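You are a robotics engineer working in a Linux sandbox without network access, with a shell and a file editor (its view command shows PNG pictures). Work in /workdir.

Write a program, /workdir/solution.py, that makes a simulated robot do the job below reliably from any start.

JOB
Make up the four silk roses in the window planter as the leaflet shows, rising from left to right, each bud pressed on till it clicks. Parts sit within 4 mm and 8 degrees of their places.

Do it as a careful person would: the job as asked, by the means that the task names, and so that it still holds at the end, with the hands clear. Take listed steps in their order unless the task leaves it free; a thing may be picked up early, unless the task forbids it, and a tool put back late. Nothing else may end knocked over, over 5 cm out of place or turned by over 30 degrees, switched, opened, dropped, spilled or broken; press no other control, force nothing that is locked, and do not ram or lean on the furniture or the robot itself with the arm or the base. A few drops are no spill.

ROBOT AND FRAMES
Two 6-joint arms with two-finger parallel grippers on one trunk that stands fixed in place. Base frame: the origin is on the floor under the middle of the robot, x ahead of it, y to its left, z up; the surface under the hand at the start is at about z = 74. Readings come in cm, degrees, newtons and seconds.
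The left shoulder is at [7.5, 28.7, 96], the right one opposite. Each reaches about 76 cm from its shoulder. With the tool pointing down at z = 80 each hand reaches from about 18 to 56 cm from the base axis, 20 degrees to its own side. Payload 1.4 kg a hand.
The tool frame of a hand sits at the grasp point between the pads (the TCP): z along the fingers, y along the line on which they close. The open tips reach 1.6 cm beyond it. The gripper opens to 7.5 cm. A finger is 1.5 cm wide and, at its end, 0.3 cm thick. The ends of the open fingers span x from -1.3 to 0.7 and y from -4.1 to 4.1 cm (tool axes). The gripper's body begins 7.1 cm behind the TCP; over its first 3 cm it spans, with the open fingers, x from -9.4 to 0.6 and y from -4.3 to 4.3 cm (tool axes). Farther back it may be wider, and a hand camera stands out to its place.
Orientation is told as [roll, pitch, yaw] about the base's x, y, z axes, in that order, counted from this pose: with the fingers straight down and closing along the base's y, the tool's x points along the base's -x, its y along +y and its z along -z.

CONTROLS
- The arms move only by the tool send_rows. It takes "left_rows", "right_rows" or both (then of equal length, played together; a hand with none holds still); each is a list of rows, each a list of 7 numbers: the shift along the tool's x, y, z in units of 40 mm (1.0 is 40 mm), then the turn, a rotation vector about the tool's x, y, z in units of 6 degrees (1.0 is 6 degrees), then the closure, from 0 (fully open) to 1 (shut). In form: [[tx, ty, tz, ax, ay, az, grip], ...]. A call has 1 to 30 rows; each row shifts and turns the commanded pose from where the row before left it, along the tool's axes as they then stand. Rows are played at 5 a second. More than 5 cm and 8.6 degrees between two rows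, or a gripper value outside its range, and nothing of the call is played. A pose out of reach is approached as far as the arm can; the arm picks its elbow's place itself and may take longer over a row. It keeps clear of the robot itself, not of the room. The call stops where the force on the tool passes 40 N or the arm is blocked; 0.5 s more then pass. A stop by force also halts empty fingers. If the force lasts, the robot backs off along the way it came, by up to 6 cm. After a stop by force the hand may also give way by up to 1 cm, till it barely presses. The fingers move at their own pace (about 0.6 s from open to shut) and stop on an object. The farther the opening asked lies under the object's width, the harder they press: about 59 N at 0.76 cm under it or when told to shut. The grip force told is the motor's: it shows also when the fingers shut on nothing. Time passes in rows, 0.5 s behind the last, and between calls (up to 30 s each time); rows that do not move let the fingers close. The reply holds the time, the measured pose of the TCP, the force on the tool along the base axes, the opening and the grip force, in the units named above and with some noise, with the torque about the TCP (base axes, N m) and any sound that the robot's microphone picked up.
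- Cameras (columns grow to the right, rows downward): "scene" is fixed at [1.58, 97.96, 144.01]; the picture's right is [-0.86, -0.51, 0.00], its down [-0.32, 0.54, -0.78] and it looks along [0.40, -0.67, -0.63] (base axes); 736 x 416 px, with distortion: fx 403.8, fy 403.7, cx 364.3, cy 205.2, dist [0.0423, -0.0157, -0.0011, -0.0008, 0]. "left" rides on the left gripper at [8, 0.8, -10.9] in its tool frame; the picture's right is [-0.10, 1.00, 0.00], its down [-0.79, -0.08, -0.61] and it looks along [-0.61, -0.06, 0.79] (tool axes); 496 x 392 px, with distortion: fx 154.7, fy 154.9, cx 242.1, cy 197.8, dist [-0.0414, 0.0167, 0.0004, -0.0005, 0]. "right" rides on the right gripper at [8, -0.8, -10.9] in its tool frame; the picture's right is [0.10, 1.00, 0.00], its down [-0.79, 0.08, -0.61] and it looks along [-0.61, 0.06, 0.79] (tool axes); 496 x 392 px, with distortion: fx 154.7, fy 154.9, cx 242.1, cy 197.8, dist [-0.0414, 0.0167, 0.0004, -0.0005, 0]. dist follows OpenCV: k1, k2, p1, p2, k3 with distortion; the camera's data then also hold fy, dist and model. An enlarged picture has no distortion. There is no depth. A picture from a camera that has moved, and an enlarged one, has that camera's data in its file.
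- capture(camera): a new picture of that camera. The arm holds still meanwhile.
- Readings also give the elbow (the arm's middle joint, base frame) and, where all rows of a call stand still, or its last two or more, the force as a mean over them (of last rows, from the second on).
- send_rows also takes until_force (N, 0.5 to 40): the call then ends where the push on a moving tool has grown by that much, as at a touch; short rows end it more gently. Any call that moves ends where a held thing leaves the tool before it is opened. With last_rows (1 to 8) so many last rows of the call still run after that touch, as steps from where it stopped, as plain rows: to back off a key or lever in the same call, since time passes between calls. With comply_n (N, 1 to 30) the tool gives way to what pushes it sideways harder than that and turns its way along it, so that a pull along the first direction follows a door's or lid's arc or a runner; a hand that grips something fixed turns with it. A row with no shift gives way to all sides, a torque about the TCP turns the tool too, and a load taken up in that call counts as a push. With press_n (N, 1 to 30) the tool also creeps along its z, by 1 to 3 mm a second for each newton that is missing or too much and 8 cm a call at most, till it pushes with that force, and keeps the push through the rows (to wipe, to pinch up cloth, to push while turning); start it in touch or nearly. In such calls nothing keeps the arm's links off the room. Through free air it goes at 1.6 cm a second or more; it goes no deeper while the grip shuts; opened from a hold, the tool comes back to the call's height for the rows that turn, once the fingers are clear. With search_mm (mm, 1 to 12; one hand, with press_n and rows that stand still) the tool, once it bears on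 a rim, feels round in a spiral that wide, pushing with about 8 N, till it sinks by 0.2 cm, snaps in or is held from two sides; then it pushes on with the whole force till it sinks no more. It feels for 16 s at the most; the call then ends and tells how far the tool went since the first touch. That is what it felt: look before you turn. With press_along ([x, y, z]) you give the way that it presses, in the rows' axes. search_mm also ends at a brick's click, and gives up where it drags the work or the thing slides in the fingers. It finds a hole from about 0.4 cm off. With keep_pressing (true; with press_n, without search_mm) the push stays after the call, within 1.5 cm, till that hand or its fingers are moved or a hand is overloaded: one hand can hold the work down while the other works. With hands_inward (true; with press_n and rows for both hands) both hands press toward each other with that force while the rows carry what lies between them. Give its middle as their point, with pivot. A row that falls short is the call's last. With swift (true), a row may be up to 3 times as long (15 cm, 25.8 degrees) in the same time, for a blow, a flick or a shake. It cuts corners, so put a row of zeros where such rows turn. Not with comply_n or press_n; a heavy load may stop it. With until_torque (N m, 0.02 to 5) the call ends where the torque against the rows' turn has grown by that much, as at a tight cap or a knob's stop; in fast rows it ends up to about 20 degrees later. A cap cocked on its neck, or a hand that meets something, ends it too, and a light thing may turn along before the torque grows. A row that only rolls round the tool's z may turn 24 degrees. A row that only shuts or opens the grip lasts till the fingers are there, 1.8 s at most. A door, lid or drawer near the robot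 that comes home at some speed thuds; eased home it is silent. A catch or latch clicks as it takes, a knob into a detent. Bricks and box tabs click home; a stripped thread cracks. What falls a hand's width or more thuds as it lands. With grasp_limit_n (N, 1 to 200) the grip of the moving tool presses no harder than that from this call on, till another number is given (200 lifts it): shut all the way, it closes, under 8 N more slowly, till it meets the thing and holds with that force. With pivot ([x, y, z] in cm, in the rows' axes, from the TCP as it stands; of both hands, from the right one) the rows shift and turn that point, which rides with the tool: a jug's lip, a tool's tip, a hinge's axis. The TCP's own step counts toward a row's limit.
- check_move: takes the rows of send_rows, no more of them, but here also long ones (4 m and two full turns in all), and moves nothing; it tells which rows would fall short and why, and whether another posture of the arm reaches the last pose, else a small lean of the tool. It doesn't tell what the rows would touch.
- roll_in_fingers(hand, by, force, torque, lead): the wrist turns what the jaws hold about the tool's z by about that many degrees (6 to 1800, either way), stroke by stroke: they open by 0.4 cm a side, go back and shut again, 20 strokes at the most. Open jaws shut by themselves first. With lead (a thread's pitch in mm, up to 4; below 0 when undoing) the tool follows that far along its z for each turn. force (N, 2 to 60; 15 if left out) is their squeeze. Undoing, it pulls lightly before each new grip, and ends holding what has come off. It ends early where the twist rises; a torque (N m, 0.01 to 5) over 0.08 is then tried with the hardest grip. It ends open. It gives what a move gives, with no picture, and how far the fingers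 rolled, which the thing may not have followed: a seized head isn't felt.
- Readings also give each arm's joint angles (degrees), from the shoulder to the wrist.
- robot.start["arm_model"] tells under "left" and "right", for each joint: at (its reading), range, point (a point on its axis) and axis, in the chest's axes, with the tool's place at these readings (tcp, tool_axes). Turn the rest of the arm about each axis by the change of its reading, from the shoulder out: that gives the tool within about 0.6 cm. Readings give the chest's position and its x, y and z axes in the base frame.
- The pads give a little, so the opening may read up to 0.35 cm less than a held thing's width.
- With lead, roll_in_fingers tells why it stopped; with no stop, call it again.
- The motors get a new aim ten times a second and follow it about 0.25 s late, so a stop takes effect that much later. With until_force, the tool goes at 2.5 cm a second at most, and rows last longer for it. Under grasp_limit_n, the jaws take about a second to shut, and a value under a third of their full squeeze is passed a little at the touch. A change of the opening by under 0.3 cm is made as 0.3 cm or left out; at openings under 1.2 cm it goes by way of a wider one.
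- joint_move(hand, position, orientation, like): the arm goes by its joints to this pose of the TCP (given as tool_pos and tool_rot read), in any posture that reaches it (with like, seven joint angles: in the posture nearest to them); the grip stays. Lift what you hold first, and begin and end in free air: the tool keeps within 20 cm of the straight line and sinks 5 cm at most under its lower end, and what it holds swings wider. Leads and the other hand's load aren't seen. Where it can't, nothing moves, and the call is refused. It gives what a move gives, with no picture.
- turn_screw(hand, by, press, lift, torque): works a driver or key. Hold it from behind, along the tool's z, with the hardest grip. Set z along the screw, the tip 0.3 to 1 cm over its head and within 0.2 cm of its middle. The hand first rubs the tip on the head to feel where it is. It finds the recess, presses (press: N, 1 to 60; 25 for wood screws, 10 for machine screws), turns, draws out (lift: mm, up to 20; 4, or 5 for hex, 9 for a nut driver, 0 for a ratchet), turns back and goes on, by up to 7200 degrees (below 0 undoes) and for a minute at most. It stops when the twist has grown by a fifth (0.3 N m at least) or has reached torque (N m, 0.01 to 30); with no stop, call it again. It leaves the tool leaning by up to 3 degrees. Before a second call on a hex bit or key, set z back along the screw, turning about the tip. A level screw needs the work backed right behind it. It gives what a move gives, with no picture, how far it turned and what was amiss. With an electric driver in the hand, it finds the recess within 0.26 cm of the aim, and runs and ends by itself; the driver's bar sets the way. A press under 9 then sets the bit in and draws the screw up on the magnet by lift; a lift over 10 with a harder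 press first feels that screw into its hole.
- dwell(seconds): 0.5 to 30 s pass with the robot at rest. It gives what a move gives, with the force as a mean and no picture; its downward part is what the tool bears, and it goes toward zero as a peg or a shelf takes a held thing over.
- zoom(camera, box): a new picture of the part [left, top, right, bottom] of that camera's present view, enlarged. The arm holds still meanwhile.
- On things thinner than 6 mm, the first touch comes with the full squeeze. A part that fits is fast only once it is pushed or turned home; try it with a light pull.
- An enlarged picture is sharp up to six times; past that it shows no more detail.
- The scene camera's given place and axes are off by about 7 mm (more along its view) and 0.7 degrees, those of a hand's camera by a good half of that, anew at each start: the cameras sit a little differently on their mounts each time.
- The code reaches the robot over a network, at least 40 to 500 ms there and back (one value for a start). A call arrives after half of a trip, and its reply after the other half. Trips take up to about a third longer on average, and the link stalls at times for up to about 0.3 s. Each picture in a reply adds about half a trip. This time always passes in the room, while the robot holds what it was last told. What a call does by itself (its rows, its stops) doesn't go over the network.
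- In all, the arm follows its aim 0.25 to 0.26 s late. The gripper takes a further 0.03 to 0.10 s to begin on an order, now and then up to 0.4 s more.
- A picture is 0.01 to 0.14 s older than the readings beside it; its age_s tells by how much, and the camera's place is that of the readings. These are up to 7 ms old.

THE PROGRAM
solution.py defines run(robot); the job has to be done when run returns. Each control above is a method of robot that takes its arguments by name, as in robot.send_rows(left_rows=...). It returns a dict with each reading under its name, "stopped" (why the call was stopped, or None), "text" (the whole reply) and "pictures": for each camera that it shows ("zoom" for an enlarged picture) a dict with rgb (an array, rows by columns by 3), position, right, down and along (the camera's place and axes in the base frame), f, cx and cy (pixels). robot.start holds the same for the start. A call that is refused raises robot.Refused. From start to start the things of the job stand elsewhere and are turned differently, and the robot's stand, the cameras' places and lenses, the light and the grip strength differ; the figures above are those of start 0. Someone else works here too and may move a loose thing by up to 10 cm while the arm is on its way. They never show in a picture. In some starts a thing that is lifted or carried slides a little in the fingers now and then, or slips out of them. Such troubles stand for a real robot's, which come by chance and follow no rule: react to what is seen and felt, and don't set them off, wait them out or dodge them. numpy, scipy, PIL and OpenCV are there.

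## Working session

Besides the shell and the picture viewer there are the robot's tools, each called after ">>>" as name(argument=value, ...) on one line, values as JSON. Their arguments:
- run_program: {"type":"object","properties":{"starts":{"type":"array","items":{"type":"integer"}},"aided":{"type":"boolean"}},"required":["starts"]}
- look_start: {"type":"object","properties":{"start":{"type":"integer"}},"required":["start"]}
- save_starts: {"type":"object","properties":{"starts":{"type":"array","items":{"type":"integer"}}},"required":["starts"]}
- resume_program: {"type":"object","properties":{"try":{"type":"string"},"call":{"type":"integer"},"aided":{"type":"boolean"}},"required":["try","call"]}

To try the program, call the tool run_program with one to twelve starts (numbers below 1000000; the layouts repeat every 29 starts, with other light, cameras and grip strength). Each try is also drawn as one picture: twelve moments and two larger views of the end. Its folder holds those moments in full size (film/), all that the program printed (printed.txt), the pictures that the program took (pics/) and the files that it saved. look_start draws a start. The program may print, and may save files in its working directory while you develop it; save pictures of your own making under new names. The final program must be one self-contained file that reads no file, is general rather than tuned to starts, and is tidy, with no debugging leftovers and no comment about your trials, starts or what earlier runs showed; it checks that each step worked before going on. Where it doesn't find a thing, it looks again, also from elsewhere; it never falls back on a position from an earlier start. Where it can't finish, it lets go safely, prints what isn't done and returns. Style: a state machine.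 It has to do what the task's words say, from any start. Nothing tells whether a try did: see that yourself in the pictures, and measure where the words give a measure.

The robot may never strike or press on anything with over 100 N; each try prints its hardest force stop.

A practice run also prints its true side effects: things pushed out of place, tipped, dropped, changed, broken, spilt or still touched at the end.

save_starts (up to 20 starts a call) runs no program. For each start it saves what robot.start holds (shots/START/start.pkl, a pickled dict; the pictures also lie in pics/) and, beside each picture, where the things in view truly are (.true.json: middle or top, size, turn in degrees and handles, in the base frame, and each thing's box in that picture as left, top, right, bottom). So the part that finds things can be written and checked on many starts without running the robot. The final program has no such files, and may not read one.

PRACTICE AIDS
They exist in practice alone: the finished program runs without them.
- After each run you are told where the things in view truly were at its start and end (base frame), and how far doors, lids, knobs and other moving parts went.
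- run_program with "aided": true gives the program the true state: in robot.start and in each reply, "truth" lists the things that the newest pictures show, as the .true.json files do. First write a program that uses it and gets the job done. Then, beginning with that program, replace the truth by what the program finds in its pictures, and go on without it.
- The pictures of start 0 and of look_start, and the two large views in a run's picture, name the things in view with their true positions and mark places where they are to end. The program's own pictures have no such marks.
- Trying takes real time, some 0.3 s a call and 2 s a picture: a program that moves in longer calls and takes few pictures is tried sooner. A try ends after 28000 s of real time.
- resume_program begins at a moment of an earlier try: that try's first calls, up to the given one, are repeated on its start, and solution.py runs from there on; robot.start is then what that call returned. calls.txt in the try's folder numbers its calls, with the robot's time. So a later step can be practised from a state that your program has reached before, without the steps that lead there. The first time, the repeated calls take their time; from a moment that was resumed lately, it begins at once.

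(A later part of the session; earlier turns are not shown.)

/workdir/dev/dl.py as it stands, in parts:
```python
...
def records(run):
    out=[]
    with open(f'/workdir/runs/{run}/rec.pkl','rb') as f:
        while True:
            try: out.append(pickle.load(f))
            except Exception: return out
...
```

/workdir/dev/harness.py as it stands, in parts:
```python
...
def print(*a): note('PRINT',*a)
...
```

View /workdir/runs/014_start0/film.png

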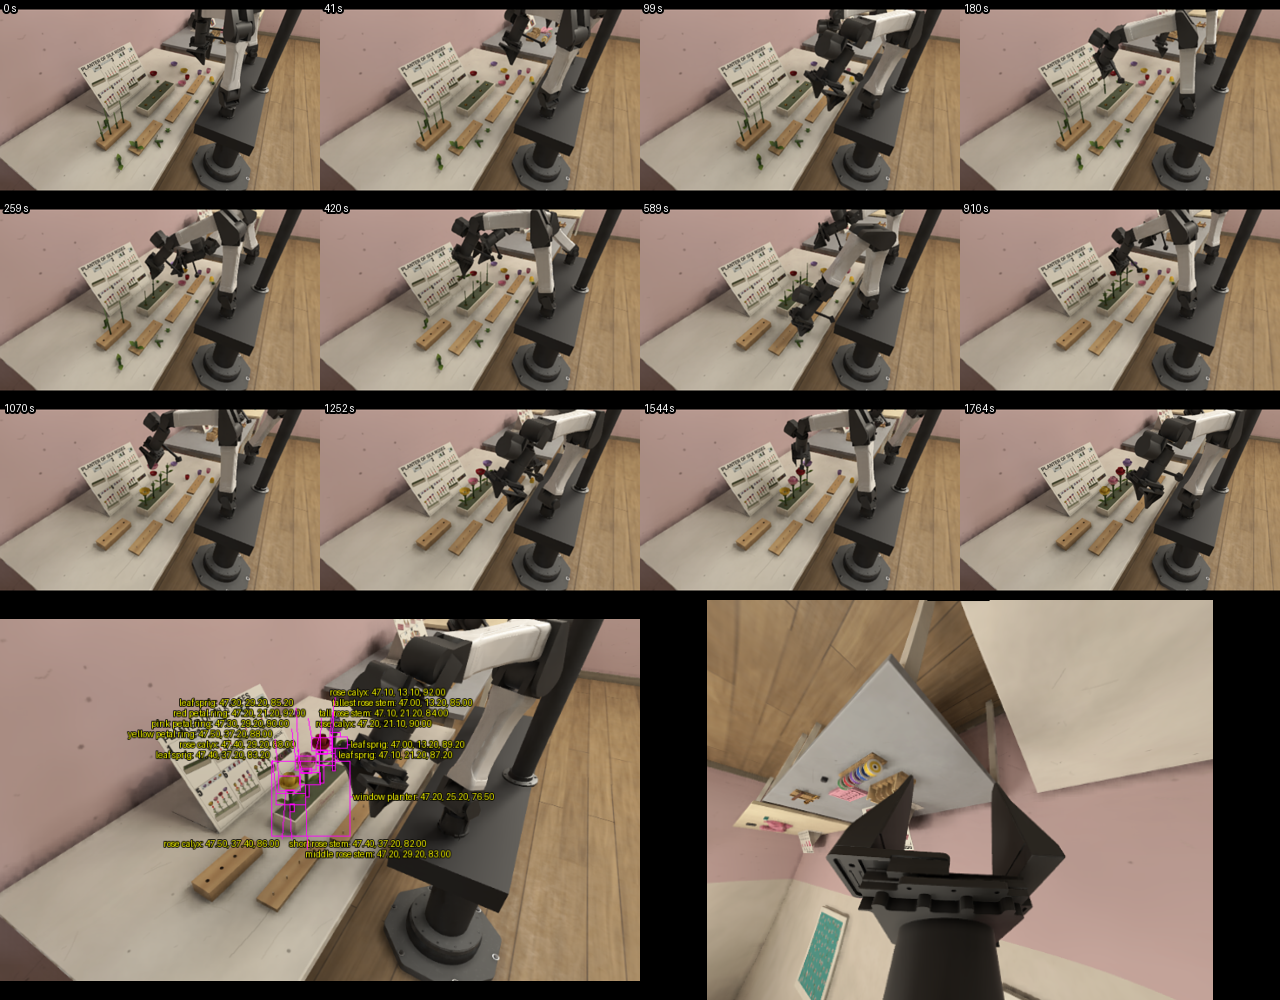

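```bash
cd /workdir && cat dev/dl.py | head -70; python - <<'E'
import sys;sys.path.insert(0,'dev')
from dl import *
for run in ('014_start0','014_start3','014_start8','014_start1'):
    for i,(n,kw,r) in enumerate(records(run)):
        if n=='send_rows' and (r.get('stopped') or 'out of reach' in r['text']):
            side='left' if 'left_rows' in kw else 'right'
            print(run,i,side,len(kw[side+'_rows']),[l for l in r['text'].splitlines() if 'reach' in l or 'stopped' in l],r[side+'_tool_pos'],r[side+'_tool_rot'],r[side+'_joint angles'])
E
```

```text
from core import *
import pickle,sys,time,json,glob
sys.path.insert(0,'..');from mont import mont
np.set_printoptions(precision=2,suppress=True,linewidth=220)
def records(run):
    out=[]
    with open(f'/workdir/runs/{run}/rec.pkl','rb') as f:
        while True:
            try: out.append(pickle.load(f))
            except Exception: return out
def rq(r,h): return joints_for(h,pose(Rotation.from_euler('xyz',r[h+'_tool_rot'],degrees=True).as_matrix()@TOOL_DOWN,r[h+'_tool_pos']))
def load(run,cal=True,models=None):
    if models is None:
        models={h:ArmModel(h) for h in SHOULDER}
        if cal:
            for h,(e,w,*f) in pickle.load(open(f'/workdir/dev/cal/{"L" if cal==2 else ""}{run}.pkl','rb')).items():
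                models[h].set_errors(e);models[h].white=w
                if f: models[h].fingers=f[0]
    V=[]
    for n,(name,kw,r) in enumerate(records(run)):
        if 'left_tool_pos' in r: last=r
        if name=='zoom':
            h=kw['camera'];o='left' if h=='right' else 'right'
            v=View(models[h],r['pictures']['zoom'],last[h+'_gripper_width'],(models[o],rq(last,o),last[o+'_gripper_width']));v.n=n;v.box=kw['box'];V.append(v)
    return models,V
def truth(s):
    seen={}
    for f in sorted(glob.glob(f'/workdir/shots/{s%29}/pics/*.true.json')):
        for t in json.load(open(f))['things']: seen[(t['name'],tuple(t['centre']))]=t
    return [seen[k] for k in sorted(seen)]
def tri(obs):
    A=np.zeros((3,3));b=np.zeros(3)
    for v,p in obs:
        d=v.rays(p);M=np.eye(3)-np.outer(d,d);A+=M;b+=M@v.eye
    x=np.linalg.solve(A,b);return x,np.array([norm(np.cross(x-v.eye,v.rays(p))) for v,p in obs])
def plane_view(v,o,ex,ey,w,h,s=60,grid=True):
    """warp picture onto plane o+a*ex+b*ey, a in w, b in h (b up)"""
    a,b=np.meshgrid(np.arange(w[0],w[1],1/s),np.arange(h[1],h[0],-1/s))
    px=v.project(o+a[...,None]*ex+b[...,None]*ey).astype(np.float32)
    im=cv2.remap(v.rgb[...,::-1].copy(),px[...,0],px[...,1],cv2.INTER_CUBIC);im=(255*(im/255.)**.7).astype(np.uint8)
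    if grid:
        for x in np.arange(np.ceil(w[0]),w[1]):
            im[::3,int(round((x-w[0])*s))]=(255,255,0);cv2.putText(im,f'{x:.0f}',(int((x-w[0])*s)+2,10),0,.35,(0,0,255))
        for y in np.arange(np.floor(h[1]),h[0],-1):
            im[int(round((h[1]-y)*s)),::3]=(255,255,0);cv2.putText(im,f'{y:.0f}',(0,int((h[1]-y)*s)-2),0,.35,(0,0,255))
    return im
def draw(v,pieces,T,c=None,r=None,size=200,col=(0,0,255)):
    P=transform(T,np.concatenate([p.points for p in pieces]))
    c=(P.min(0)+P.max(0))/2 if c is None else c
    r=r or norm(P-c).max()*1.2
    s=size/2/(r*v.f/max(v.depth(c),1));p=v.project(c);up=unit(v.project(c+0.3*Z+0.02*X)-p);R=np.array([[-up[1],up[0]],[-up[0],-up[1]]])*s
    A=np.c_[R,size/2-R@p]
    src=v.rgb[...,::-1].copy();src[v.labels==HIDDEN,0]=np.minimum(src[v.labels==HIDDEN,0],215)+40
    im=cv2.warpAffine(src,A,(size,size),flags=cv2.INTER_CUBIC);im=(255*(im/255.)**.75).astype(np.uint8)
    pts=outline(v,pieces,T)[0]
    for q in v.project(pts)@A[:,:2].T+A[:,2]:
        x,y=np.rint(q).astype(int)
        if 0<=x<size and 0<=y<size: im[y,x]=col if pieces[0].colour not in(RED,PINK) else (255,255,0)
    return im
def text(im,t,y=10): cv2.putText(im,t,(2,y),0,.38,(255,0,0));return im
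def true_pose(t,shape):
    return pose(about(2,t['yaw']*DEG),np.array(t['centre'])-shape.middle)
def aims(run):
    """per send_rows call: (n, side, aim joint rows, q after, reply, kw)"""
    R=records(run);r=R[0][2];T={h:forward(h,rq(r,h)) for h in SHOULDER};out=[]
    for n,(name,kw,r) in enumerate(R):
        if name!='send_rows': continue
        for h in SHOULDER:
            A=[]
            for row in kw.get(h+'_rows',[]):
014_start0 295 left 16 ["left hand out of reach, approached as far as the arm can: row 2 (row 2: the arm would meet the robot's body; short by 0.7 cm and 1.0 degrees)"] [28.63, 51.77, 81.22] [4.7, -34.0, 41.2] [-41.5, 5.8, 0.0, 145.9, -5.8, 94.5, -0.2]
014_start0 609 right 30 ["right hand out of reach, approached as far as the arm can: row 3 (row 3: the arm would meet the robot's body; short by 0.4 cm and 1.0 degrees)"] [22.17, -8.69, 76.56] [20.5, -26.2, 129.8] [45.4, 34.9, 0.0, 115.0, 50.2, 63.6, -94.1]
014_start3 382 left 24 ["left hand out of reach, approached as far as the arm can: row 22 (row 22: the arm would meet the robot's body; short by 1.4 cm and 3.0 degrees)"] [19.64, 3.29, 85.98] [-5.3, 16.7, -37.4] [54.9, 33.6, 0.0, 94.2, 66.6, 79.9, 17.1]
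014_start3 562 left 20 ["left hand out of reach, approached as far as the arm can: row 20 (row 20: the arm would meet the robot's body; short by 0.8 cm and 1.0 degrees)"] [18.29, -2.5, 83.26] [-5.0, 28.5, 5.2] [51.5, 39.0, 0.0, 97.2, 55.9, 63.6, 55.1]
014_start3 674 left 29 ["left hand out of reach, approached as far as the arm can: row 29 (row 29: the arm would meet the robot's body; short by 1.7 cm and 3.0 degrees)"] [17.83, -2.97, 83.7] [-5.1, 17.5, -5.7] [56.9, 35.6, 0.0, 96.4, 55.1, 73.2, 50.9]
014_start3 778 left 27 ["left hand out of reach, approached as far as the arm can: row 27 (row 27: the arm would meet the robot's body; short by 0.9 cm and 2.0 degrees)"] [18.08, -2.49, 82.57] [-3.8, 27.9, -5.7] [53.9, 44.6, 0.0, 89.0, 63.0, 66.9, 45.7]
014_start3 891 left 26 ["left hand out of reach, approached as far as the arm can: row 23 (row 23: the arm would meet the robot's body; short by 0.9 cm and 4.0 degrees)"] [17.97, -1.0, 86.06] [-9.4, 13.7, 5.2] [54.3, 21.6, 0.0, 111.1, 46.1, 73.4, 60.7]
014_start3 994 left 29 ["left hand out of reach, approached as far as the arm can: row 29 (row 29: the arm would meet the robot's body; short by 1.2 cm and 2.0 degrees)"] [17.86, -3.03, 83.18] [-5.4, 18.2, -5.2] [56.6, 36.4, 0.0, 96.7, 54.2, 72.5, 51.1]
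014_start3 998 left 15 ["left hand out of reach, approached as far as the arm can: row 13 (row 13: the arm would meet the robot's body; short by 0.5 cm and 2.0 degrees)"] [18.19, -1.57, 84.51] [-8.0, 25.1, 9.6] [50.5, 30.2, 0.0, 107.0, 48.4, 64.4, 60.6]
014_start3 1139 left 15 ["left hand out of reach, approached as far as the arm can: row 1 (row 1: the arm would meet the robot's body; short by 0.6 cm and 1.0 degrees)"] [20.96, -9.69, 82.97] [-4.3, -35.2, -79.1] [65.9, 23.4, 0.0, 116.9, 6.1, 78.2, -11.0]
014_start3 1258 left 8 ["left hand out of reach, approached as far as the arm can: row 5 (row 5: the arm would meet the robot's body; short by 0.6 cm and 0.0 degrees)"] [22.22, -10.38, 78.43] [3.7, -32.3, -155.1] [61.2, 44.3, 0.0, 89.7, 44.1, 57.6, -92.2]
014_start8 415 left 16 ["left hand out of reach, approached as far as the arm can: row 2 (row 2: the arm would meet the robot's body; short by 0.5 cm and 0.0 degrees)"] [20.41, 39.12, 82.4] [-0.9, 6.6, 64.7] [-41.5, 4.8, 0.0, 140.0, 41.0, 86.6, 23.0]
014_start8 424 left 17 ["left hand out of reach, approached as far as the arm can: row 4 (row 4: the arm would meet the robot's body; short by 0.4 cm and 0.0 degrees)"] [20.43, 38.3, 81.83] [3.2, 8.5, -54.2] [-7.2, -5.3, 0.0, 152.2, 34.3, 99.0, -61.6]
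014_start8 488 left 6 ['stopped in row 4 (left hand): the held thing left the tool; the commanded pose is now the measured one'] [48.59, 4.04, 81.31] [-4.0, -33.8, 8.8] [34.8, 40.7, 0.0, 91.4, 19.4, 109.3, 37.4]
014_start1 752 right 4 ['stopped in row 4 (right hand): the arm was blocked; the commanded pose is now the measured one'] [44.05, 28.04, 94.94] [34.7, -84.5, -9.5] [65.2, 59.5, 0.0, 62.7, -26.4, 129.8, 6.9]
014_start1 772 right 4 ['stopped in row 4 (right hand): the arm was blocked; the commanded pose is now the measured one'] [44.2, 28.09, 94.94] [27.8, -83.8, -2.4] [65.0, 59.6, 0.0, 61.5, -24.0, 129.3, 7.4]
014_start1 793 right 4 ['stopped in row 4 (right hand): the arm was blocked; the commanded pose is now the measured one'] [44.21, 28.14, 95.32] [32.2, -84.8, -6.7] [65.1, 59.5, 0.0, 61.9, -25.7, 129.3, 6.4]
014_start1 845 left 17 ['stopped in row 7 (left hand): the held thing left the tool; the commanded pose is now the measured one'] [26.83, 10.44, 79.55] [-0.4, 37.5, -106.0] [62.2, 48.7, 0.0, 97.2, 63.3, 114.5, -37.1]
```

```bash
cd /workdir && cat src/10_geom.py | sed -n 60,232p
```

```text
def inverse(T):
    R = T[..., :3, :3].swapaxes(-1, -2)
    return pose(R, -(R @ T[..., :3, 3:])[..., 0])


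def shifted(T, by):
    return pose(T[..., :3, :3], T[..., :3, 3] + by)


def transform(T, points):
    """Points (one, or n x 3) carried by one pose or by each of a stack of poses."""
    points = np.asarray(points, float)
    if points.ndim == 1:
        return T[..., :3, :3] @ points + T[..., :3, 3]
    return points @ T[..., :3, :3].swapaxes(-1, -2) + T[..., None, :3, 3]


def straight(A, B, step=1.0, turn=5 * DEG):
    """Poses along the straight way from A to B, without A."""
    shift, spin = B[:3, 3] - A[:3, 3], rotvec(A[:3, :3].T @ B[:3, :3])
    n = int(max(norm(shift) / step, norm(spin) / turn)) + 1
    return np.array([pose(A[:3, :3] @ rot(spin * s), A[:3, 3] + shift * s)
                     for s in np.arange(1, n + 1) / n])


def lattice(low, high, step):
    """Points that fill a box, faces included."""
    axes = [np.linspace(a, b, int(np.ceil((b - a) / step - 1e-9)) + 1) for a, b in zip(low, high)]
    return np.stack(np.meshgrid(*axes, indexing="ij"), -1).reshape(-1, 3)


def corners(low, high):
    return np.array(list(itertools.product(*zip(low, high))), float)


def thinned(points, count):
    """So many of the points, spread as widely as can be, beginning with the first."""
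    chosen, distance = [0], np.full(len(points), np.inf)
    while len(chosen) < min(count, len(points)):
        distance = np.minimum(distance, norm(points - points[chosen[-1]]))
        chosen.append(distance.argmax())
    return points[chosen]


def lathe(profile, sides=32):
    """Circles about z, from (radius, height) pairs."""
    a = np.arange(sides) * 2 * np.pi / sides
    return np.concatenate([np.c_[r * np.cos(a), r * np.sin(a), np.full(sides, z)] for r, z in profile])


# ---------------------------------------------------------------------------------------------
# The arms: kinematics, and the errors between the motors' readings and the true hand
# ---------------------------------------------------------------------------------------------

SHOULDER = {"left": np.array([6.0, 30.0, 96.0]), "right": np.array([6.0, -30.0, 96.0])}
UPPER_ARM, FOREARM, FOREARM_BEND, WRIST_LINK, SHOULDER_LINK = 26.4, 25.23, 13.76 * DEG, 7.4, 2.0
WRIST_TO_TCP = np.array([4.4, 0.0, 16.63])
# Joints: azimuth, shoulder, elbow, wrist pitch, wrist swing, roll.
JOINT_LOW = np.array([-140, -88, 32, -88, -88, -118]) * DEG
JOINT_HIGH = np.array([140, 118, 175, 88, 88, 118]) * DEG
JOINT_USUAL = np.array([0, 10, 90, 60, 0, 0]) * DEG
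CAMERA_MOUNT = {"left": pose(rot(np.array([-28.41, -31.38, 91.83]) * DEG), [8.0, 0.79, -11.03]),
                "right": pose(rot(np.array([-30.54, -27.74, 81.17]) * DEG), [8.0, -0.79, -10.9])}


def link_frames(side, q, flaws=np.tile(np.eye(4), (5, 1, 1))):
    """Poses at the shoulder, the elbow, the wrist's two pivots and the TCP."""
    q = np.moveaxis(q, -1, 0)
    base = pose(np.eye(3), SHOULDER[side]) @ flaws[0] @ pose(about(2, q[0]), np.zeros(3))
    shoulder = base @ flaws[1] @ pose(about(1, q[1]), SHOULDER_LINK * X)
    elbow = shoulder @ pose(about(1, q[2] - FOREARM_BEND), UPPER_ARM * Z) @ flaws[2]
    pitch = elbow @ pose(about(1, q[3] + FOREARM_BEND), FOREARM * Z) @ flaws[3]
    wrist = pitch @ pose(about(0, q[4]), WRIST_LINK * Z) @ flaws[4] @ pose(about(2, q[5]), np.zeros(3))
    return shoulder, elbow, pitch, wrist, wrist @ pose(np.eye(3), WRIST_TO_TCP)


def forward(side, q):
    return link_frames(side, q)[-1]


def joints_for(side, T):
    """Joint angles for TCP poses; the elbow comes out straight where a pose is out of reach."""
    R = T[..., :3, :3]
    w = T[..., :3, 3] - R @ WRIST_TO_TCP - SHOULDER[side]
    azimuth = np.arctan2(w[..., 1], w[..., 0])
    M = about(2, -azimuth) @ R
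    pitch = np.arctan2(M[..., 0, 2], M[..., 2, 2]) % (2 * np.pi)
    out = norm(w[..., :2]) - SHOULDER_LINK - WRIST_LINK * np.sin(pitch)
    up = w[..., 2] - WRIST_LINK * np.cos(pitch)
    c = np.clip((out ** 2 + up ** 2 - UPPER_ARM ** 2 - FOREARM ** 2) / (2 * UPPER_ARM * FOREARM), -1, 1)
    bend = np.arccos(c)
    shoulder = np.arctan2(out, up) - np.arctan2(FOREARM * np.sin(bend), UPPER_ARM + FOREARM * c)
    elbow = bend + FOREARM_BEND
    return np.stack([azimuth, shoulder, elbow, pitch - shoulder - elbow,
                     -np.arcsin(np.clip(M[..., 1, 2], -1, 1)), np.arctan2(M[..., 1, 0], M[..., 1, 1])], -1)


def gravity_torques(side, q):
    """Rough torques (N m) of the links' weights about the joints."""
    shoulder, elbow, pitch, wrist, _ = link_frames(side, q)
    joints = [(shoulder, 1), (elbow, 1), (pitch, 1), (pitch @ pose(np.eye(3), WRIST_LINK * Z), 0), (wrist, 2)]
    weights = [(13.7, transform(shoulder, UPPER_ARM / 2 * Z)), (9.8, transform(elbow, FOREARM / 2 * Z)),
               (4.6, transform(pitch, WRIST_LINK / 2 * Z)), (3.9, transform(wrist, 2 * Z)),
               (6.9, transform(wrist, [-0.5, 0, 8]))]
    torques = np.zeros(np.shape(q))
    for j, (frame, axis) in enumerate(joints):
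        moment = sum(newtons * (centre - frame[..., :3, 3]) for newtons, centre in weights[j:])
        torques[..., j + 1] = (np.cross(Z, moment) * frame[..., :3, axis]).sum(-1) / 100
    return torques


class ArmModel:
    """Where the hand and its camera truly are, given the joint angles that the motors read."""

    # Rows of six: the joints' offsets, sag per N m, play and gain; then turn and shift of the camera,
    # of the arm's base and of its four links.
    USUAL = np.r_[np.zeros(6), np.array([0, 0.04, 0.12, 0.22, 0.35, 0]) * DEG,
                  np.array([0, 0, 0, 0.12, 0.15, 0.3]) * DEG, np.zeros(42)]
    SPREAD = np.r_[np.array([0.5, 0.6, 0.6, 3, 3, 3]) * DEG, np.array([1e-3, 0.03, 0.08, 0.2, 0.4, 1e-3]) * DEG,
                   np.array([1e-3, 0.03, 1e-3, 0.08, 0.12, 0.15]) * DEG, [0.002, 0.002, 0.003, 0.003, 0.006, 0.002],
                   np.repeat([0.35 * DEG, 0.35, 0.3 * DEG, 1.0] + [0.12 * DEG, 0.06] * 4, 3)]

    def __init__(self, side):
        self.side = side
        self.fingers = np.eye(4)         # the TCP as the camera shows it, in the modelled TCP's frame
        self.white = np.ones(3)          # the table's colour in this hand's camera
        self.set_errors(self.USUAL)

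    def set_errors(self, errors):
        self.errors = errors
        camera, *self.flaws = [pose(rot(row[:3]), row[3:]) for row in errors[24:].reshape(-1, 6)]
        self.mount = CAMERA_MOUNT[self.side] @ camera

    def move_world(self, T):
        """Carries everything that this model tells along by the rigid motion T."""
        base = pose(np.eye(3), SHOULDER[self.side])
        flaw = inverse(base) @ T @ base @ self.flaws[0]
        self.set_errors(np.r_[self.errors[:30], rotvec(flaw[:3, :3]), flaw[:3, 3], self.errors[36:]])

    def flange(self, q):
        offset, sag, play, gain = self.errors[:24].reshape(4, 6)
        load = gravity_torques(self.side, q)
        true = q + offset + sag * load + play * np.tanh(load / 0.05) + gain * (q - JOINT_USUAL)
        return link_frames(self.side, true, self.flaws)[-1]

    def tool(self, q):
        return self.flange(q) @ self.fingers

    def camera(self, q):
        return self.flange(q) @ self.mount

    def camera_in_tool(self):
        return inverse(self.fingers) @ self.mount

    def posture(self, T):
        """The arm's true joint angles, roughly, with the hand truly at T."""
        return joints_for(self.side, shifted(T, -self.flaws[0][:3, 3]))

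    def joints(self, T):
        """The readings at which the hand is truly at T."""
        goal = self.posture(T)
        q = goal - self.errors[:6]
        for _ in range(3):
            q = q + goal - self.posture(self.tool(q))
        return q

    def slack(self, T):
        """Angle left to the nearest joint limit at true poses T; negative where out of reach."""
        true = self.posture(T)
        q = true - self.errors[:6]
        return np.minimum(np.minimum(q - JOINT_LOW, JOINT_HIGH - q).min(-1), true[..., 2] - JOINT_LOW[2])
```

```bash
cd /workdir && cat ctx.py; for r in 1 4 6; do python ctx.py 014_start$r "doesn't show in the hand" 14 1; done 2>&1 | cut -c1-170
```

```text
"""ctx.py RUN pattern before after [max] -> filtered log context"""
import sys,re
run,pat,b,a=sys.argv[1],sys.argv[2],int(sys.argv[3]),int(sys.argv[4]);mx=sys.argv[5] if len(sys.argv)>5 else '0'
L=[l for l in open(f'/workdir/runs/{run}/log.txt').read().split('\n') if not l.startswith(('planter there',' measure','left_','right_'))]
hits=[i for i,l in enumerate(L) if re.search(pat,l)]
for k in map(int,mx.split(',')):
    if k<len(hits): i=hits[k];print('---',run);print('\n'.join(re.sub(' +',' ',l)[:150] for l in L[max(i-b,0):i+a+1]))
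--- 014_start1
poise [ 0.11 0.06 -0.05]
confirm <0.95 11.5/11.8 11.3/11.6 d0.13 #224> [-0.02 -0.02 -0.02]
at grasp [ 0.08 0.09 -0.05]
confirm <0.94 11.3/11.6 10.5/11.1 d0.10 #225> [-0.03 -0.05 -0.04]
gripped 3.33 [ 0.22 -0.1 -0.05]
 see <0.76 8.1/10.1 d0.13 #226> [-0.07 0.03 0.01]
hold [ 0.62 0.1 -0.65] at [-1.01 0.03 1.02] 3.33
== CARRY call 435 t 934 cpu 84 done 8
carry True [46.56 35.68 85.45] [0. 0. 1.] [ 8.73 22.17 102.77 33.79 3.05 5.49]
viewpoint right 4.19 [ -8.13 -26.83 9.11]
poise [-0.03 0.1 0.01]
== AIM call 439 t 952 cpu 84 done 8
 see <0.95 10.1/10.2 d0.12 #229> [-0.02 0.08 0. ]
 see <0.00 0.0/0.8 d0.15 #230> [0. 0. 0.]
PRINT aim: the calyx doesn't show in the hand
== RECOVER call 441 t 952 cpu 84 done 8
--- 014_start4
poise [-0.01 0.07 -0.01]
confirm <0.82 9.8/11.4 9.0/11.1 d0.14 #188> [0.03 0.02 0.03]
at grasp [0.08 0.05 0.08]
confirm <0.82 9.1/11.3 9.6/11.3 d0.11 #189> [ 0.1 -0.03 0.02]
gripped 3.29 [ 0.08 0. -0.06]
 see <0.94 9.8/10.0 d0.12 #190> [-0.04 -0.05 0.22]
hold [ 4.74 -0.41 -4.2 ] at [-0.92 -0.01 0.93] 3.29
== CARRY call 335 t 804 cpu 44 done 8
carry True [52.48 32.29 85.52] [0. 0. 1.] [ 2.28 22.9 104.08 17.85 1.55 14.83]
viewpoint right 4.01 [ -8.89 -24.13 10.08]
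poise [-0.15 0.07 0.11]
== AIM call 339 t 822 cpu 45 done 8
 see <0.93 9.8/10.1 d0.12 #193> [-0.02 -0.07 0.03]
 see <0.38 0.4/0.7 d0.15 #194> [-0.24 0.14 0.12]
PRINT aim: the calyx doesn't show in the hand
== RECOVER call 341 t 822 cpu 45 done 8
--- 014_start6
poise [ 0.06 -0.01 -0.11]
confirm <0.94 11.0/11.3 10.5/11.0 d0.12 #237> [-0.07 -0.11 0.17]
at grasp [0.05 0.08 0.02]
confirm <0.94 10.9/11.3 10.7/11.2 d0.09 #238> [ 0.12 0.19 -0.13]
gripped 3.33 [0.37 0.24 0.23]
 see <0.93 8.9/9.1 d0.12 #239> [-0.25 0.11 0.03]
hold [ 0.03 -0.22 0.81] at [-0.9 0.02 1.25] 3.33
== CARRY call 419 t 833 cpu 53 done 10
carry True [45.37 21.46 89.37] [0. 0. 1.] [-12.29 11.52 110.1 29.45 0.38 1.32]
viewpoint right 3.84 [-12.98 -23.15 7.5 ]
poise [ 0.08 -0.01 0.03]
== AIM call 423 t 848 cpu 54 done 10
 see <0.73 7.7/10.0 d0.13 #242> [ 0.02 -0. -0.02]
 see <0.00 0.0/3.3 d0.15 #243> [0. 0. 0.]
PRINT aim: the calyx doesn't show in the hand
== RECOVER call 425 t 848 cpu 54 done 10
```

```bash
cd /workdir && cat src/25_shapes.py
```

```text
# ---------------------------------------------------------------------------------------------
# The kit's parts. Each has its origin at the middle of its foot and z along its hole.
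# ---------------------------------------------------------------------------------------------

@dataclass
class Piece:
    """A convex piece of a thing, its colour, and how far its true outline may be from this one."""
    points: np.ndarray
    colour: int
    roughness: float


def above(pieces, height):
    """What shows of an upright thing's pieces above a height."""
    return [Piece(np.maximum(piece.points, [-np.inf, -np.inf, height]), piece.colour, piece.roughness)
            for piece in pieces if piece.points[:, 2].max() > height + 0.1]


def leaf(heading, root, tip, width, arch, peak):
    """A blade from root to tip (each radius and height), as two convex halves."""
    s = np.linspace(0, 1, 11)[:, None]
    root, tip = np.array([root[0], 0, root[1]]), np.array([tip[0], 0, tip[1]])
    face = np.cross(unit(tip - root), Y)
    rib = root + s * (tip - root) + arch * 4 * s * (1 - s) * face
    half = (width / 2 * np.sin(np.pi * s ** peak) + 0.02) * Y
    blade = np.stack([rib - half, rib - 0.04 * face, rib + half], 1) @ about(2, heading).T
    return [blade[:6].reshape(-1, 3), blade[5:].reshape(-1, 3)]


class Shape:
    """A turned body (convex profiles of radius and height) with any leaves set evenly round it."""

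    def __init__(self, name, profiles, roughness, grip_width, grip_heights, lying=(90, 0), leaves=0, **blade):
        self.name, self.roughness, self.leaves = name, roughness, leaves
        self.lying = about(1, lying[0] * DEG) @ about(2, lying[1] * DEG)      # its attitude when laid on its side
        self.grip_width, self.grip_heights = grip_width, grip_heights
        self.body = [lathe(profile) for profile in profiles]
        self.blades = [half for k in range(leaves) for half in leaf(2 * np.pi * (k / leaves + 0.25), **blade)]
        self.radii, self.heights = np.concatenate(profiles).T
        self.height = self.heights.max()
        self.middle = self.height / 2 * Z
        rings = [(self.radius_at(z), z) for z in np.linspace(0, self.height, int(self.height / 0.35) + 1)]
        self.core = np.concatenate([lathe([(r, z)], int(r * 14) + 3) for r, z in rings])
        self.skin = np.concatenate([self.core, *self.blades])
        self.extent = norm(self.skin - self.middle).max()
        ribs = [half[7::9] for half in self.blades]
        self.marrow = np.concatenate([thinned(self.core * 0.95 + 0.05 * self.middle, 24), *ribs, *ribs])
        around = self.core + 0.7 * unit(self.core - np.clip(self.core, 0.8 * Z, (self.height - 0.8) * Z))
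        self.halo = thinned(around[cKDTree(self.skin).query(around)[0] > 0.5], 24)

    def radius_at(self, z):
        return np.interp(z, self.heights, self.radii)

    def pieces(self, colour, T=np.eye(4)):
        return ([Piece(transform(T, points), colour, self.roughness) for points in self.body]
                + [Piece(transform(T, points), colour, 0.07) for points in self.blades])

    def attitudes(self):
        """Rotations that cover every way in which it can lie."""
        step = np.pi / np.ceil(np.pi / min(1.3 / self.extent, 18 * DEG))
        spins = np.arange(0, 2 * np.pi / self.leaves, step) if self.leaves else [0]
        angles = [(heading, tilt, spin) for tilt in np.arange(0, np.pi + 0.01, step) for spin in spins
                  for heading in np.linspace(0, 2 * np.pi, int(2 * np.pi * abs(np.sin(tilt)) / step) + 2)[:-1]]
        return Rotation.from_euler("ZYZ", angles).as_matrix()


SPIKE = 7.2                              # a stem's thin end, from its collar to its tip


def stem_shape(name, length):
    collar = length - SPIKE
    return Shape(name, [[(0.25, 0), (0.395, 0.2), (0.395, collar - 0.6)],
                        [(0.395, collar - 0.6), (0.59, collar - 0.2), (0.59, collar)],
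                        [(0.215, collar), (0.215, length - 0.2), (0.15, length - 0.06), (0.03, length)]],
                 0.035, 0.43, [length - 3.0, length - 5.0])


STEMS = [stem_shape(f"{name} stem", 13.2 + 2 * i) for i, name in enumerate(("short", "middle", "tall", "tallest"))]
SPRIG = Shape("leaf sprig", [[(0.54, 0), (0.54, 4.0)]], 0.035, 1.08, [3.1, 2.4], lying=(103, 0), leaves=2,
              root=(0.46, 0.48), tip=(4.2, 2.01), width=2.14, arch=0.265, peak=0.93)
CALYX = Shape("calyx", [[(0.6, 0), (0.88, 0.35), (0.9, 1.6)]], 0.035, 3.3, [1.25], lying=(90, 18), leaves=5,
              root=(0.9, 1.39), tip=(1.8, 1.17), width=0.55, arch=0.04, peak=0.65)
RING = Shape("petal ring", [[(0.95, 0), (2.03, 0.6), (2.56, 1.1), (2.8, 2.15), (2.57, 2.39)]], 0.1, 5.6, [2.0])
BUD = Shape("bud", [[(0.82, 0), (1.18, 0.6), (1.37, 1.1), (1.57, 2.2), (1.54, 3.46), (1.37, 3.59)]], 0.06, 3.1, [2.8])
ROSE_COLOURS = [YELLOW, PINK, RED, VIOLET]                          # from left to right
COLOUR_NAMES = {GREEN: "", YELLOW: "yellow ", PINK: "pink ", RED: "red ", VIOLET: "violet "}

PLANTER_HALF = np.array([16.0, 4.0])
SOCKETS = np.array([[x, 0.0, 5.0] for x in (-12, -4, 4, 12)])       # from left to right
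SOCKET_RIMS = [Piece(lathe([(0.9, -0.14), (0.9, 0)]) + socket, YELLOW, 0.04) for socket in SOCKETS]
SOCKET_DEPTH = 3.6
SEATS = {SPRIG: SPIKE, CALYX: 3.2, RING: 1.6, BUD: 1.0}             # how far each part's foot sits below the tip
LEAF_HEADING = 50 * DEG                                             # a sprig's turn against the planter
RACK_HALF = np.array([9.0, 3.0])
RACK_HOLES = np.array([[x, 0.0, 0.8] for x in (-6.75, -2.25, 2.25, 6.75)])
TRAY_HALVES = np.array([(13.2, 2.6), (12.3, 2.6), (10.9, 3.05)])
PLANTER_HEIGHT, RACK_HEIGHT, TRAY_HEIGHT, PIN_HEIGHT = 5.0, 3.5, 1.2, 1.1


# ---------------------------------------------------------------------------------------------
# Fitting a thing's outline to pictures
# ---------------------------------------------------------------------------------------------

def outline(view, pieces, T):
    """Points on the visible outline of the pieces at T, their outward normals in the picture, and their piece."""
    placed = [transform(T, piece.points) for piece in pieces]
    points, normals, owners = [np.zeros((0, 3))], [np.zeros((0, 2))], [np.zeros(0, int)]
    for index, piece in enumerate(placed):
        pixels = view.project(piece)
        if view.depth(piece).min() < 2 or (pixels.max(0) < 0).any() or (pixels.min(0) > view.size).any():
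            continue
        hull = cv2.convexHull(pixels.astype(np.float32), returnPoints=False).ravel()
        following = np.r_[hull[1:], hull[0]]
        edges = pixels[following] - pixels[hull]
        ends = np.cumsum(norm(edges))
        along = np.arange(1.0, ends[-1], 3.0)
        edge = np.searchsorted(ends, along)
        back = ((ends[edge] - along) / norm(edges)[edge])[:, None]
        points.append(piece[hull[edge]] * back + piece[following[edge]] * (1 - back))
        normals.append(edges[edge, ::-1] * [1, -1])
        owners.append(np.full(len(edge), index))
    points, normals, owners = map(np.concatenate, (points, normals, owners))
    pixels, normals = view.project(points), unit(normals)
    beyond = pixels + 2.5 * normals
    seen = view.contains(pixels, 4) & (view.lookup(view.silhouette(placed), beyond, 0) == 0)
    for spots in (beyond, pixels - 2.5 * normals):
        seen &= view.lookup(view.labels, spots, HIDDEN) != HIDDEN
    return points[seen], normals[seen], owners[seen]


def edge_offsets(view, pixels, normals, colours, reach):
    """How far out along each normal its colour ends (pixels), and whether it does so within reach."""
    steps = np.arange(-reach - 4, reach + 5)
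    labels = view.lookup(view.labels, pixels[:, None] + normals[:, None] * steps[:, None], HIDDEN)
    own = labels == colours[:, None]
    inside, outside = np.cumsum(own, 1), np.cumsum(~own & (labels != HIDDEN), 1)
    places = steps[3:-3] + 0.5
    clarity = np.minimum(inside[:, 3:-3] - inside[:, :-6], outside[:, 6:] - outside[:, 3:-3])
    best = (clarity - 1.5 * abs(places) / (reach + 2)).argmax(1)
    fine = places[best, None] + np.arange(-4, 4.1, 0.5)
    spots = (pixels[:, None] + normals[:, None] * fine[..., None]).astype(np.float32)
    profile = cv2.remap(view.rgb, spots[..., 0], spots[..., 1], cv2.INTER_LINEAR, borderMode=cv2.BORDER_REPLICATE)
    change = ndimage.gaussian_filter1d(profile.astype(float), 1.2, axis=1, order=1, mode="nearest")
    slope = (change * unit(change[:, 5:13].sum(1, keepdims=True))).sum(-1)
    weight = np.maximum(slope - 0.6 * slope.max(1, keepdims=True), 0) + 1e-9
    return (fine * weight).sum(1) / weight.sum(1), clarity[np.arange(len(best)), best] >= 2


@dataclass
class Fit:
    T: np.ndarray
    found: np.ndarray                    # for each view, the length of outline that lies on an edge
    sought: np.ndarray                   # for each view, the length of outline in sight
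    doubt: float                         # how far off its place may still be

    @property
    def agreement(self):
        return self.found.sum() / (self.sought.sum() + 0.5)

    @property
    def merit(self):
        return self.found.sum() * self.agreement ** 3


def fit_outline(pieces, T, views, spread, slack=0.6, steps=7, blur=0.03):
    """Moves pose T till the pieces' outline lies on edges in the views, sought up to slack away.

    spread tells how far T may be off: three turns about its own axes, then three shifts along the base's.
    blur tells how well the views agree with each other.
    """
    pivot = np.concatenate([piece.points for piece in pieces]).mean(0)
    colours, roughness = np.array([(piece.colour, piece.roughness) for piece in pieces]).T
    start, prior = T, np.diag(np.asarray(spread, float) ** -2)
    for step in range(steps):
        search = max(slack * 0.7 ** step, 0.1)
        centre, R = transform(T, pivot), T[:3, :3]
        H = prior.copy()
        g = -prior @ np.r_[rotvec(start[:3, :3].T @ R), centre - transform(start, pivot)]
        lengths = np.zeros((2, len(views)))
        for k, view in enumerate(views):
            points, normals, owners = outline(view, pieces, T)
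            if len(points) < 5:
                continue
            pixels = view.project(points)
            outward = np.c_[normals, -(normals * (pixels - view.centre)).sum(1) / view.f] @ view.T[:3, :3].T
            pixel, outward = view.depth(points) / view.f / norm(outward), unit(outward)
            noise = np.sqrt(roughness[owners] ** 2 + (0.5 * pixel) ** 2 + blur ** 2)
            reach = int(max(search, 2 * noise.max()) / np.median(pixel)) + 1
            offsets, found = edge_offsets(view, pixels, normals, colours[owners], reach)
            gaps = offsets * pixel
            weight = found / noise ** 2 / (1 + (gaps / np.maximum(2 * noise, search / 2)) ** 2) ** 2
            weight *= min(1.0, 20 / len(points))
            J = np.c_[np.cross(points - centre, outward) @ R, outward]
            H += J.T @ (J * weight[:, None])
            g += J.T @ (weight * gaps)
            lengths[:, k] = 3 * (pixel * found / (1 + (gaps / noise / 2) ** 4)).sum(), 3 * pixel.sum()
        move = np.linalg.solve(H, g)
        R = R @ rot(move[:3])
        T = pose(R, centre + move[3:] - R @ pivot)
    return Fit(T, *lengths, np.sqrt(np.linalg.eigvalsh(np.linalg.inv(H)[3:, 3:])[-1]))


def locate(pieces, T, view, turns=(1e-4, 1e-4, 1e-4), reach=1.6):
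    """Fits the pieces to one view, after trying all shifts up to reach across the line of sight."""
    points, normals, owners = outline(view, pieces, T)
    if len(points) > 5:
        points, normals, owners = (values[::len(values) // 150 + 1] for values in (points, normals, owners))
        colours, roughness = np.array([(piece.colour, piece.roughness) for piece in pieces])[owners].T
        shifts = lattice([-reach, -reach, 0], [reach, reach, 0], 0.1) @ swing(Z, points.mean(0) - view.eye).T
        pixels = view.project(points + shifts[:, None])
        band = normals * ((0.1 + roughness) * view.f / view.depth(points))[:, None]
        inner, outer = (view.lookup(view.labels, pixels + side * band, HIDDEN) for side in (-1, 1))
        scores = ((inner == colours) & (outer != colours) & (outer != HIDDEN)).mean(1)
        T = shifted(T, shifts[(scores - 0.08 * (norm(shifts) / reach) ** 2).argmax()])
    return fit_outline(pieces, T, [view], [*turns, 0.15, 0.15, 0.15], slack=0.4)


def measure(pieces, T, views, spread):
    """The pose of the pieces, as placed in the first view and turned in all; None if a view doesn't show them."""
    middle = np.concatenate([piece.points for piece in pieces]).mean(0)
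    views = [copy.copy(view) for view in views]
    for view in views:
        fit = locate(pieces, T, view, spread[:3])
        note(' see', fit, transform(fit.T - T, middle))  #DEV
        if fit.agreement < 0.4:
            return None
        if view is views[0]:
            T = shifted(T, transform(fit.T - T, middle))
        else:
            view.eye = view.eye - transform(fit.T - T, middle)
    fit = fit_outline(pieces, T, views, spread, slack=0.5)
    note(' measure', fit)  #DEV
    return fit.T


def offset_between(pieces, views, others, other_views):
    """How much farther than thought the other pieces lie from the first, or None if that can't be seen.

    Both are found in each picture, so that an error in its camera's place drops out.
    """
    directions, offsets = [], []
    middle = np.concatenate([piece.points for piece in others]).mean(0)
    for view, other_view in zip(views, other_views):
        fits = locate(pieces, np.eye(4), view), locate(others, np.eye(4), other_view)
        note(' pair', *fits, fits[0].T[:3, 3], fits[1].T[:3, 3], 'sight', middle - view.eye)  #DEV
        if any(fit.agreement < 0.4 for fit in fits):
            return None
        level = unit(np.cross(middle - view.eye, Z))
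        for direction in (level, 0.35 * np.cross(level, unit(middle - view.eye))):
            directions.append(direction)
            offsets.append(direction @ (fits[1].T - fits[0].T)[:3, 3])
    offset = np.linalg.lstsq(directions, offsets, rcond=None)[0]
    note(' offset', offset, 'res', norm(directions @ offset - offsets))  #DEV
    return offset if norm(directions @ offset - offsets) < 0.15 else None
```

```bash
cd /workdir && cat fm.py mont.py; python - <<'E'
import cv2,numpy as np
ims=[cv2.imread(f'runs/014_start{s}/f{n}.jpg') for s,n in ((1,229),(1,230),(4,193),(4,194),(6,242),(6,243))]
cv2.imwrite('pics/m.png',np.vstack([np.hstack(ims[0::2]),np.hstack(ims[1::2])]))
E
```

```text
"""fm.py RUN cols n1 n2.. -> pics/m.png"""
import sys,cv2,numpy as np
run,cols=sys.argv[1],int(sys.argv[2]);t=[]
for n in sys.argv[3:]:
    if ':' in n: run,n=n.split(':')
    im=cv2.imread(f'/workdir/runs/{run}/f{n}.jpg');t+=np.hsplit(im,im.shape[1]//300)
t+=[t[0]*0]*(-len(t)%cols)
cv2.imwrite('/workdir/pics/m.png',np.vstack([np.hstack(t[i:i+cols]) for i in range(0,len(t),cols)]))
import sys,cv2,numpy as np
def mont(files,cols,out='/workdir/pics/m.png',scale=1.0,label=True):
    ims=[]
    for f in files:
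        im=cv2.imread(f) if isinstance(f,str) else f
        if scale!=1: im=cv2.resize(im,None,fx=scale,fy=scale,interpolation=cv2.INTER_AREA if scale<1 else cv2.INTER_CUBIC)
        if isinstance(f,str) and label: cv2.putText(im,f.split('/')[-1][:-4],(3,12),0,0.45,(0,255,255),1)
        ims.append(im)
    h=max(i.shape[0] for i in ims);w=max(i.shape[1] for i in ims)
    rows=-(-len(ims)//cols)
    M=np.zeros((rows*h,cols*w,3),np.uint8)
    for k,i in enumerate(ims): M[k//cols*h:k//cols*h+i.shape[0],k%cols*w:k%cols*w+i.shape[1]]=i
    cv2.imwrite(out,M)
if __name__=='__main__':
    mont(sys.argv[3:],int(sys.argv[1]),scale=float(sys.argv[2]))
```

View /workdir/pics/m.png

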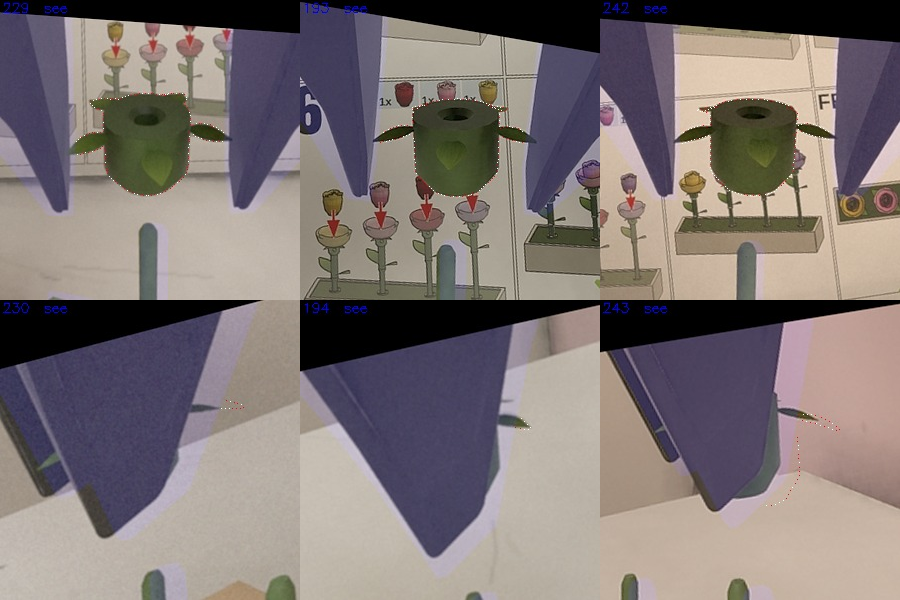

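```bash
cd /workdir && for r in 4; do awk '/choose .* bud/{f=1} f' runs/014_start$r/log.txt | grep -E "^(choose|carry|hold|aim off| offset| pair|thread| tremble|press|PRINT|SOUND|sits)" | sed 's/  */ /g' | cut -c1-170 | awk '/choose red bud/{f=1} f' | head -90; done
```

```text
choose red bud [43.44 1.25 75.87] tilt 0.00 left 3.07
hold [ 0.49 2.8 -0.14] at [-0.19 -0.04 1.31] 2.98
carry True [52.13 16.29 91.72] [0. 0. 1.] [-20.87 22.56 85.12 37.09 -14.94 -22.16]
hold [ 1.28 2.54 -0.49] at [-0.23 -0.05 1.28] 2.98
 pair <0.91 4.9/4.9 d0.11 #421> <0.88 15.7/17.3 d0.12 #422> [-0.02 -0. 0. ] [-0.04 0.08 -0.08] sight [ 13.69 0.87 -13.29]
 pair <0.84 2.7/2.7 d0.15 #423> <0.85 16.3/18.6 d0.14 #424> [-0.08 0.08 -0. ] [-0.13 0.01 -0.12] sight [ 22.53 23.96 -20.1 ]
 offset [ 0.1 0.09 -0.23] res 0.01
aim off [ 0.23 0.14 -0.12] 2.99
thread -0.70 [ 0.59 -0.22 0.96] [ 1.3 -1.1 4.2]
 tremble [ 0.51 -0.17 0.97] [-1.9 0. 1.5]
thread -1.30 [ 0.77 -0.15 1.48] [-0.6 0. 5.9]
 tremble [ 0.68 -0.04 1.55] [-1.4 -0.1 3.5]
PRINT thread: the red bud is caught 1.2 cm above its seat
carry True [52.13 16.29 91.72] [0. 0. 1.] [-21.91 21.2 88.05 33.91 -17.67 -22.07]
hold [ 0.25 -0.21 -0.5 ] at [-0.2 -0.06 1.25] 2.98
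 pair <0.90 5.5/5.6 d0.11 #431> <0.82 15.2/18.1 d0.12 #432> [-0.02 -0. 0. ] [ 0.08 0.05 -0.06] sight [ 13.95 0.95 -12.93]
 pair <0.80 3.3/3.6 d0.15 #433> <0.85 17.8/20.4 d0.14 #434> [-0.06 0.08 0.06] [ 0.04 -0.07 -0.11] sight [ 22.71 24.59 -17.27]
 offset [ 0.31 0.07 -0.29] res 0.02
aim off [ 0.35 -0.07 -0.47] 0.66
thread -0.70 [ 0.42 -0.2 1. ] [ 0.5 -1.3 4.6]
 tremble [ 0.39 -0.07 1.04] [-1.3 0.4 1.2]
PRINT thread: the red bud is caught 1.3 cm above its seat
carry True [52.13 16.29 91.72] [0. 0. 1.] [-13.77 19.73 90.46 31.11 14.65 25.12]
hold [ 0.23 -2.15 -0.45] at [-0.11 0.06 1.27] 2.98
 pair <0.91 5.4/5.4 d0.11 #441> <0.87 15.2/17.0 d0.12 #442> [ 0.01 -0.01 -0.01] [ 0.25 0.23 -0.07] sight [ 10. -9.48 -12.89]
 pair <0.91 5.9/5.9 d0.15 #443> <0.81 17.6/21.3 d0.14 #444> [-0.04 0.06 -0.01] [-0.03 0.06 -0.18] sight [ 27.61 11.34 -12.31]
 offset [ 0.36 0.13 -0.27] res 0.03
aim off [ 0.25 0.17 -0.29] 2.05
thread -0.70 [ 0.43 -0.16 0.93] [ 1.6 -0.8 5. ]
 tremble [ 0.27 -0.19 0.95] [ 0.4 -0.4 1.8]
thread -1.30 [ 0.5 -0.28 1.46] [-0.6 0.8 7.2]
 tremble [ 0.38 -0.27 1.5 ] [-1.9 1.2 4.6]
PRINT thread: the red bud is caught 1.2 cm above its seat
carry False [ 25.81 -10.5 74. ] [0. 0. 1.] [-60.96 34.18 110.87 2.54 22.92 41.79]
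choose violet bud [28.47 -4.61 75.87] tilt 0.00 left 3.19
hold [ 0.32 1.79 -0.36] at [-0.12 0.08 1.29] 3.01
carry True [51.95 8.29 93.72] [0. 0. 1.] [-28.63 29.41 70.11 44.88 -10.8 -16.75]
hold [ 0.44 -0.54 -0.04] at [-0.06 -0.03 1.37] 3.01
 pair <0.89 4.9/5.0 d0.11 #458> <0.91 18.5/19.7 d0.12 #459> [ 0.03 -0.01 -0.02] [ 0.04 0.15 -0.02] sight [ 13.23 -2.43 -13.63]
 pair <0.85 4.2/4.5 d0.13 #460> <0.89 18.8/20.6 d0.14 #461> [-0.18 0.15 -0.08] [-0.22 0.13 -0.25] sight [ 20.79 15. -10.66]
 offset [ 0.17 0.13 -0.23] res 0.02
aim off [ 0.13 0.29 -0.05] 0.66
thread -0.70 [ 0.53 -0.33 0.98] [ 2.9 -1.3 4. ]
 tremble [ 0.57 -0.22 0.95] [ 2. -1.8 3. ]
thread -1.30 [ 0.77 -0.35 1.54] [ 2.7 -1.6 6.6]
 tremble [ 0.69 -0.37 1.49] [-1.9 1.1 1.4]
PRINT thread: the violet bud is caught 1.2 cm above its seat
carry True [51.95 8.29 93.72] [0. 0. 1.] [-27.07 28.68 71.08 43.58 -4.03 -5.05]
hold [1.19 0.31 0.08] at [-0.08 0.06 1.43] 3.01
 pair <0.90 5.0/5.1 d0.11 #468> <0.80 18.7/22.8 d0.13 #469> [ 0.03 -0.01 -0.01] [0.29 0. 0.16] sight [ 12.35 -5.11 -13.85]
 pair <0.88 4.0/4.1 d0.14 #470> <0.87 16.1/18.0 d0.14 #471> [-0.24 0.13 -0.02] [ 0.15 -0.22 -0.14] sight [ 16.59 20.91 -16.51]
 offset [ 0.58 -0.12 -0.25] res 0.02
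aim off [ 0.52 -0.12 -0.13] 1.14
thread -0.70 [ 0.38 -0.21 0.95] [ 3.5 -2.5 3.7]
 tremble [ 0.51 -0.16 0.91] [-1.9 1.2 0.9]
thread -1.30 [ 0.64 -0.3 1.54] [ 5.3 -2.8 6.1]
 tremble [ 0.59 -0.3 1.5 ] [-0.2 -0.5 3.4]
PRINT thread: the violet bud is caught 1.2 cm above its seat
carry True [51.95 8.29 93.72] [0. 0. 1.] [-27.68 28.48 71.37 43.37 -5.59 -5.64]
hold [-0.46 -1.53 -0.13] at [0.03 0.1 1.38] 3.01
 pair <0.88 4.8/5.0 d0.12 #478> <0.74 15.2/20.1 d0.12 #479> [-0.02 -0.01 -0. ] [ 0.05 0.14 -0.03] sight [ 12.54 -4.8 -13.71]
 pair <0.90 5.5/5.6 d0.14 #480> <0.83 13.2/15.3 d0.14 #481> [-0.01 0.03 0.11] [ 0.16 -0.01 -0.04] sight [ -3.22 26.45 -11.99]
 offset [ 0.16 0.11 -0.19] res 0.02
aim off [0.1 0.1 0.04] 1.56
thread -0.70 [ 0.01 -0.05 -0.21] [ 5.4 -2.5 2.4]
thread -1.30 [ 0.22 -0.21 0.24] [ 0.4 1.1 -0.7]
press 6 [-0.12 -0.25 -0.41] [0.1 0.3 6.6] 3.01
press 9 [-0.09 -0.39 -0.52] [ 2. -0.7 10.6] 3.01
press 12 [-0.07 -0.51 -0.68] [ 2. -0.7 13.9] 3.01
SOUND heard: snap
press 15 [-0.35 -0.49 -0.9 ] [ 0.7 -1.1 17.2] 3.01
 pair <0.84 3.7/3.9 d0.15 #482> <0.64 15.5/23.6 d0.13 #483> [-0.07 0.2 -0.25] [ 0.01 0.1 -0.05] sight [ 12.3 -4.6 -13.72]
 pair <0.91 5.1/5.1 d0.14 #484> <0.83 11.6/13.5 d0.14 #485> [ 0.19 -0.02 -0.22] [ 0.2 -0. -0.04] sight [ -3.26 26.34 -11.93]
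 offset [ 0.03 -0.09 0.23] res 0.01
sits [ 0.03 -0.09 0.23] None
choose red bud [ 25.97 -10.59 76.11] tilt 0.25 left 3.08
hold [-0.02 3.64 0.12] at [-0.17 0.09 1.16] 3.04
carry True [52.13 16.29 91.72] [0. 0. 1.] [-13.3 21.68 87.18 34.69 16.54 25.66]
hold [-0.39 -4.4 -0.81] at [-0.14 0.05 1.11] 3.03
 pair <0.90 5.4/5.5 d0.11 #497> <0.86 13.7/15.4 d0.12 #498> [ 0.01 -0.02 -0.03] [ 0.02 0.23 -0.13] sight [ 9.68 -9.71 -13.31]
 pair <0.91 7.0/7.2 d0.14 #499> <0.79 17.9/22.2 d0.14 #500> [-0.16 0.16 -0.07] [-0.28 0.21 -0.26] sight [ 20.61 15.67 -11.95]
 offset [ 0.06 0.2 -0.25] res 0.02
aim off [-0.05 0.25 -0.57] 4.43
thread -0.70 [ 0.18 -0.03 -0.2 ] [1.9 0.1 1.8]
thread -1.30 [ 0.4 -0.12 0.31] [1.1 1.1 0.7]
press 6 [ 0.1 -0.03 -0.24] [-0.8 0. 7.4] 3.03
press 9 [ 0.06 0.02 -0.37] [ 1.6 0. 10.4] 3.03
press 12 [ 0.02 -0.03 -0.56] [-0.9 0.4 13.3] 3.03
SOUND heard: snap
press 15 [-0.24 0.05 -0.73] [-1. 0.5 17.5] 3.03
```

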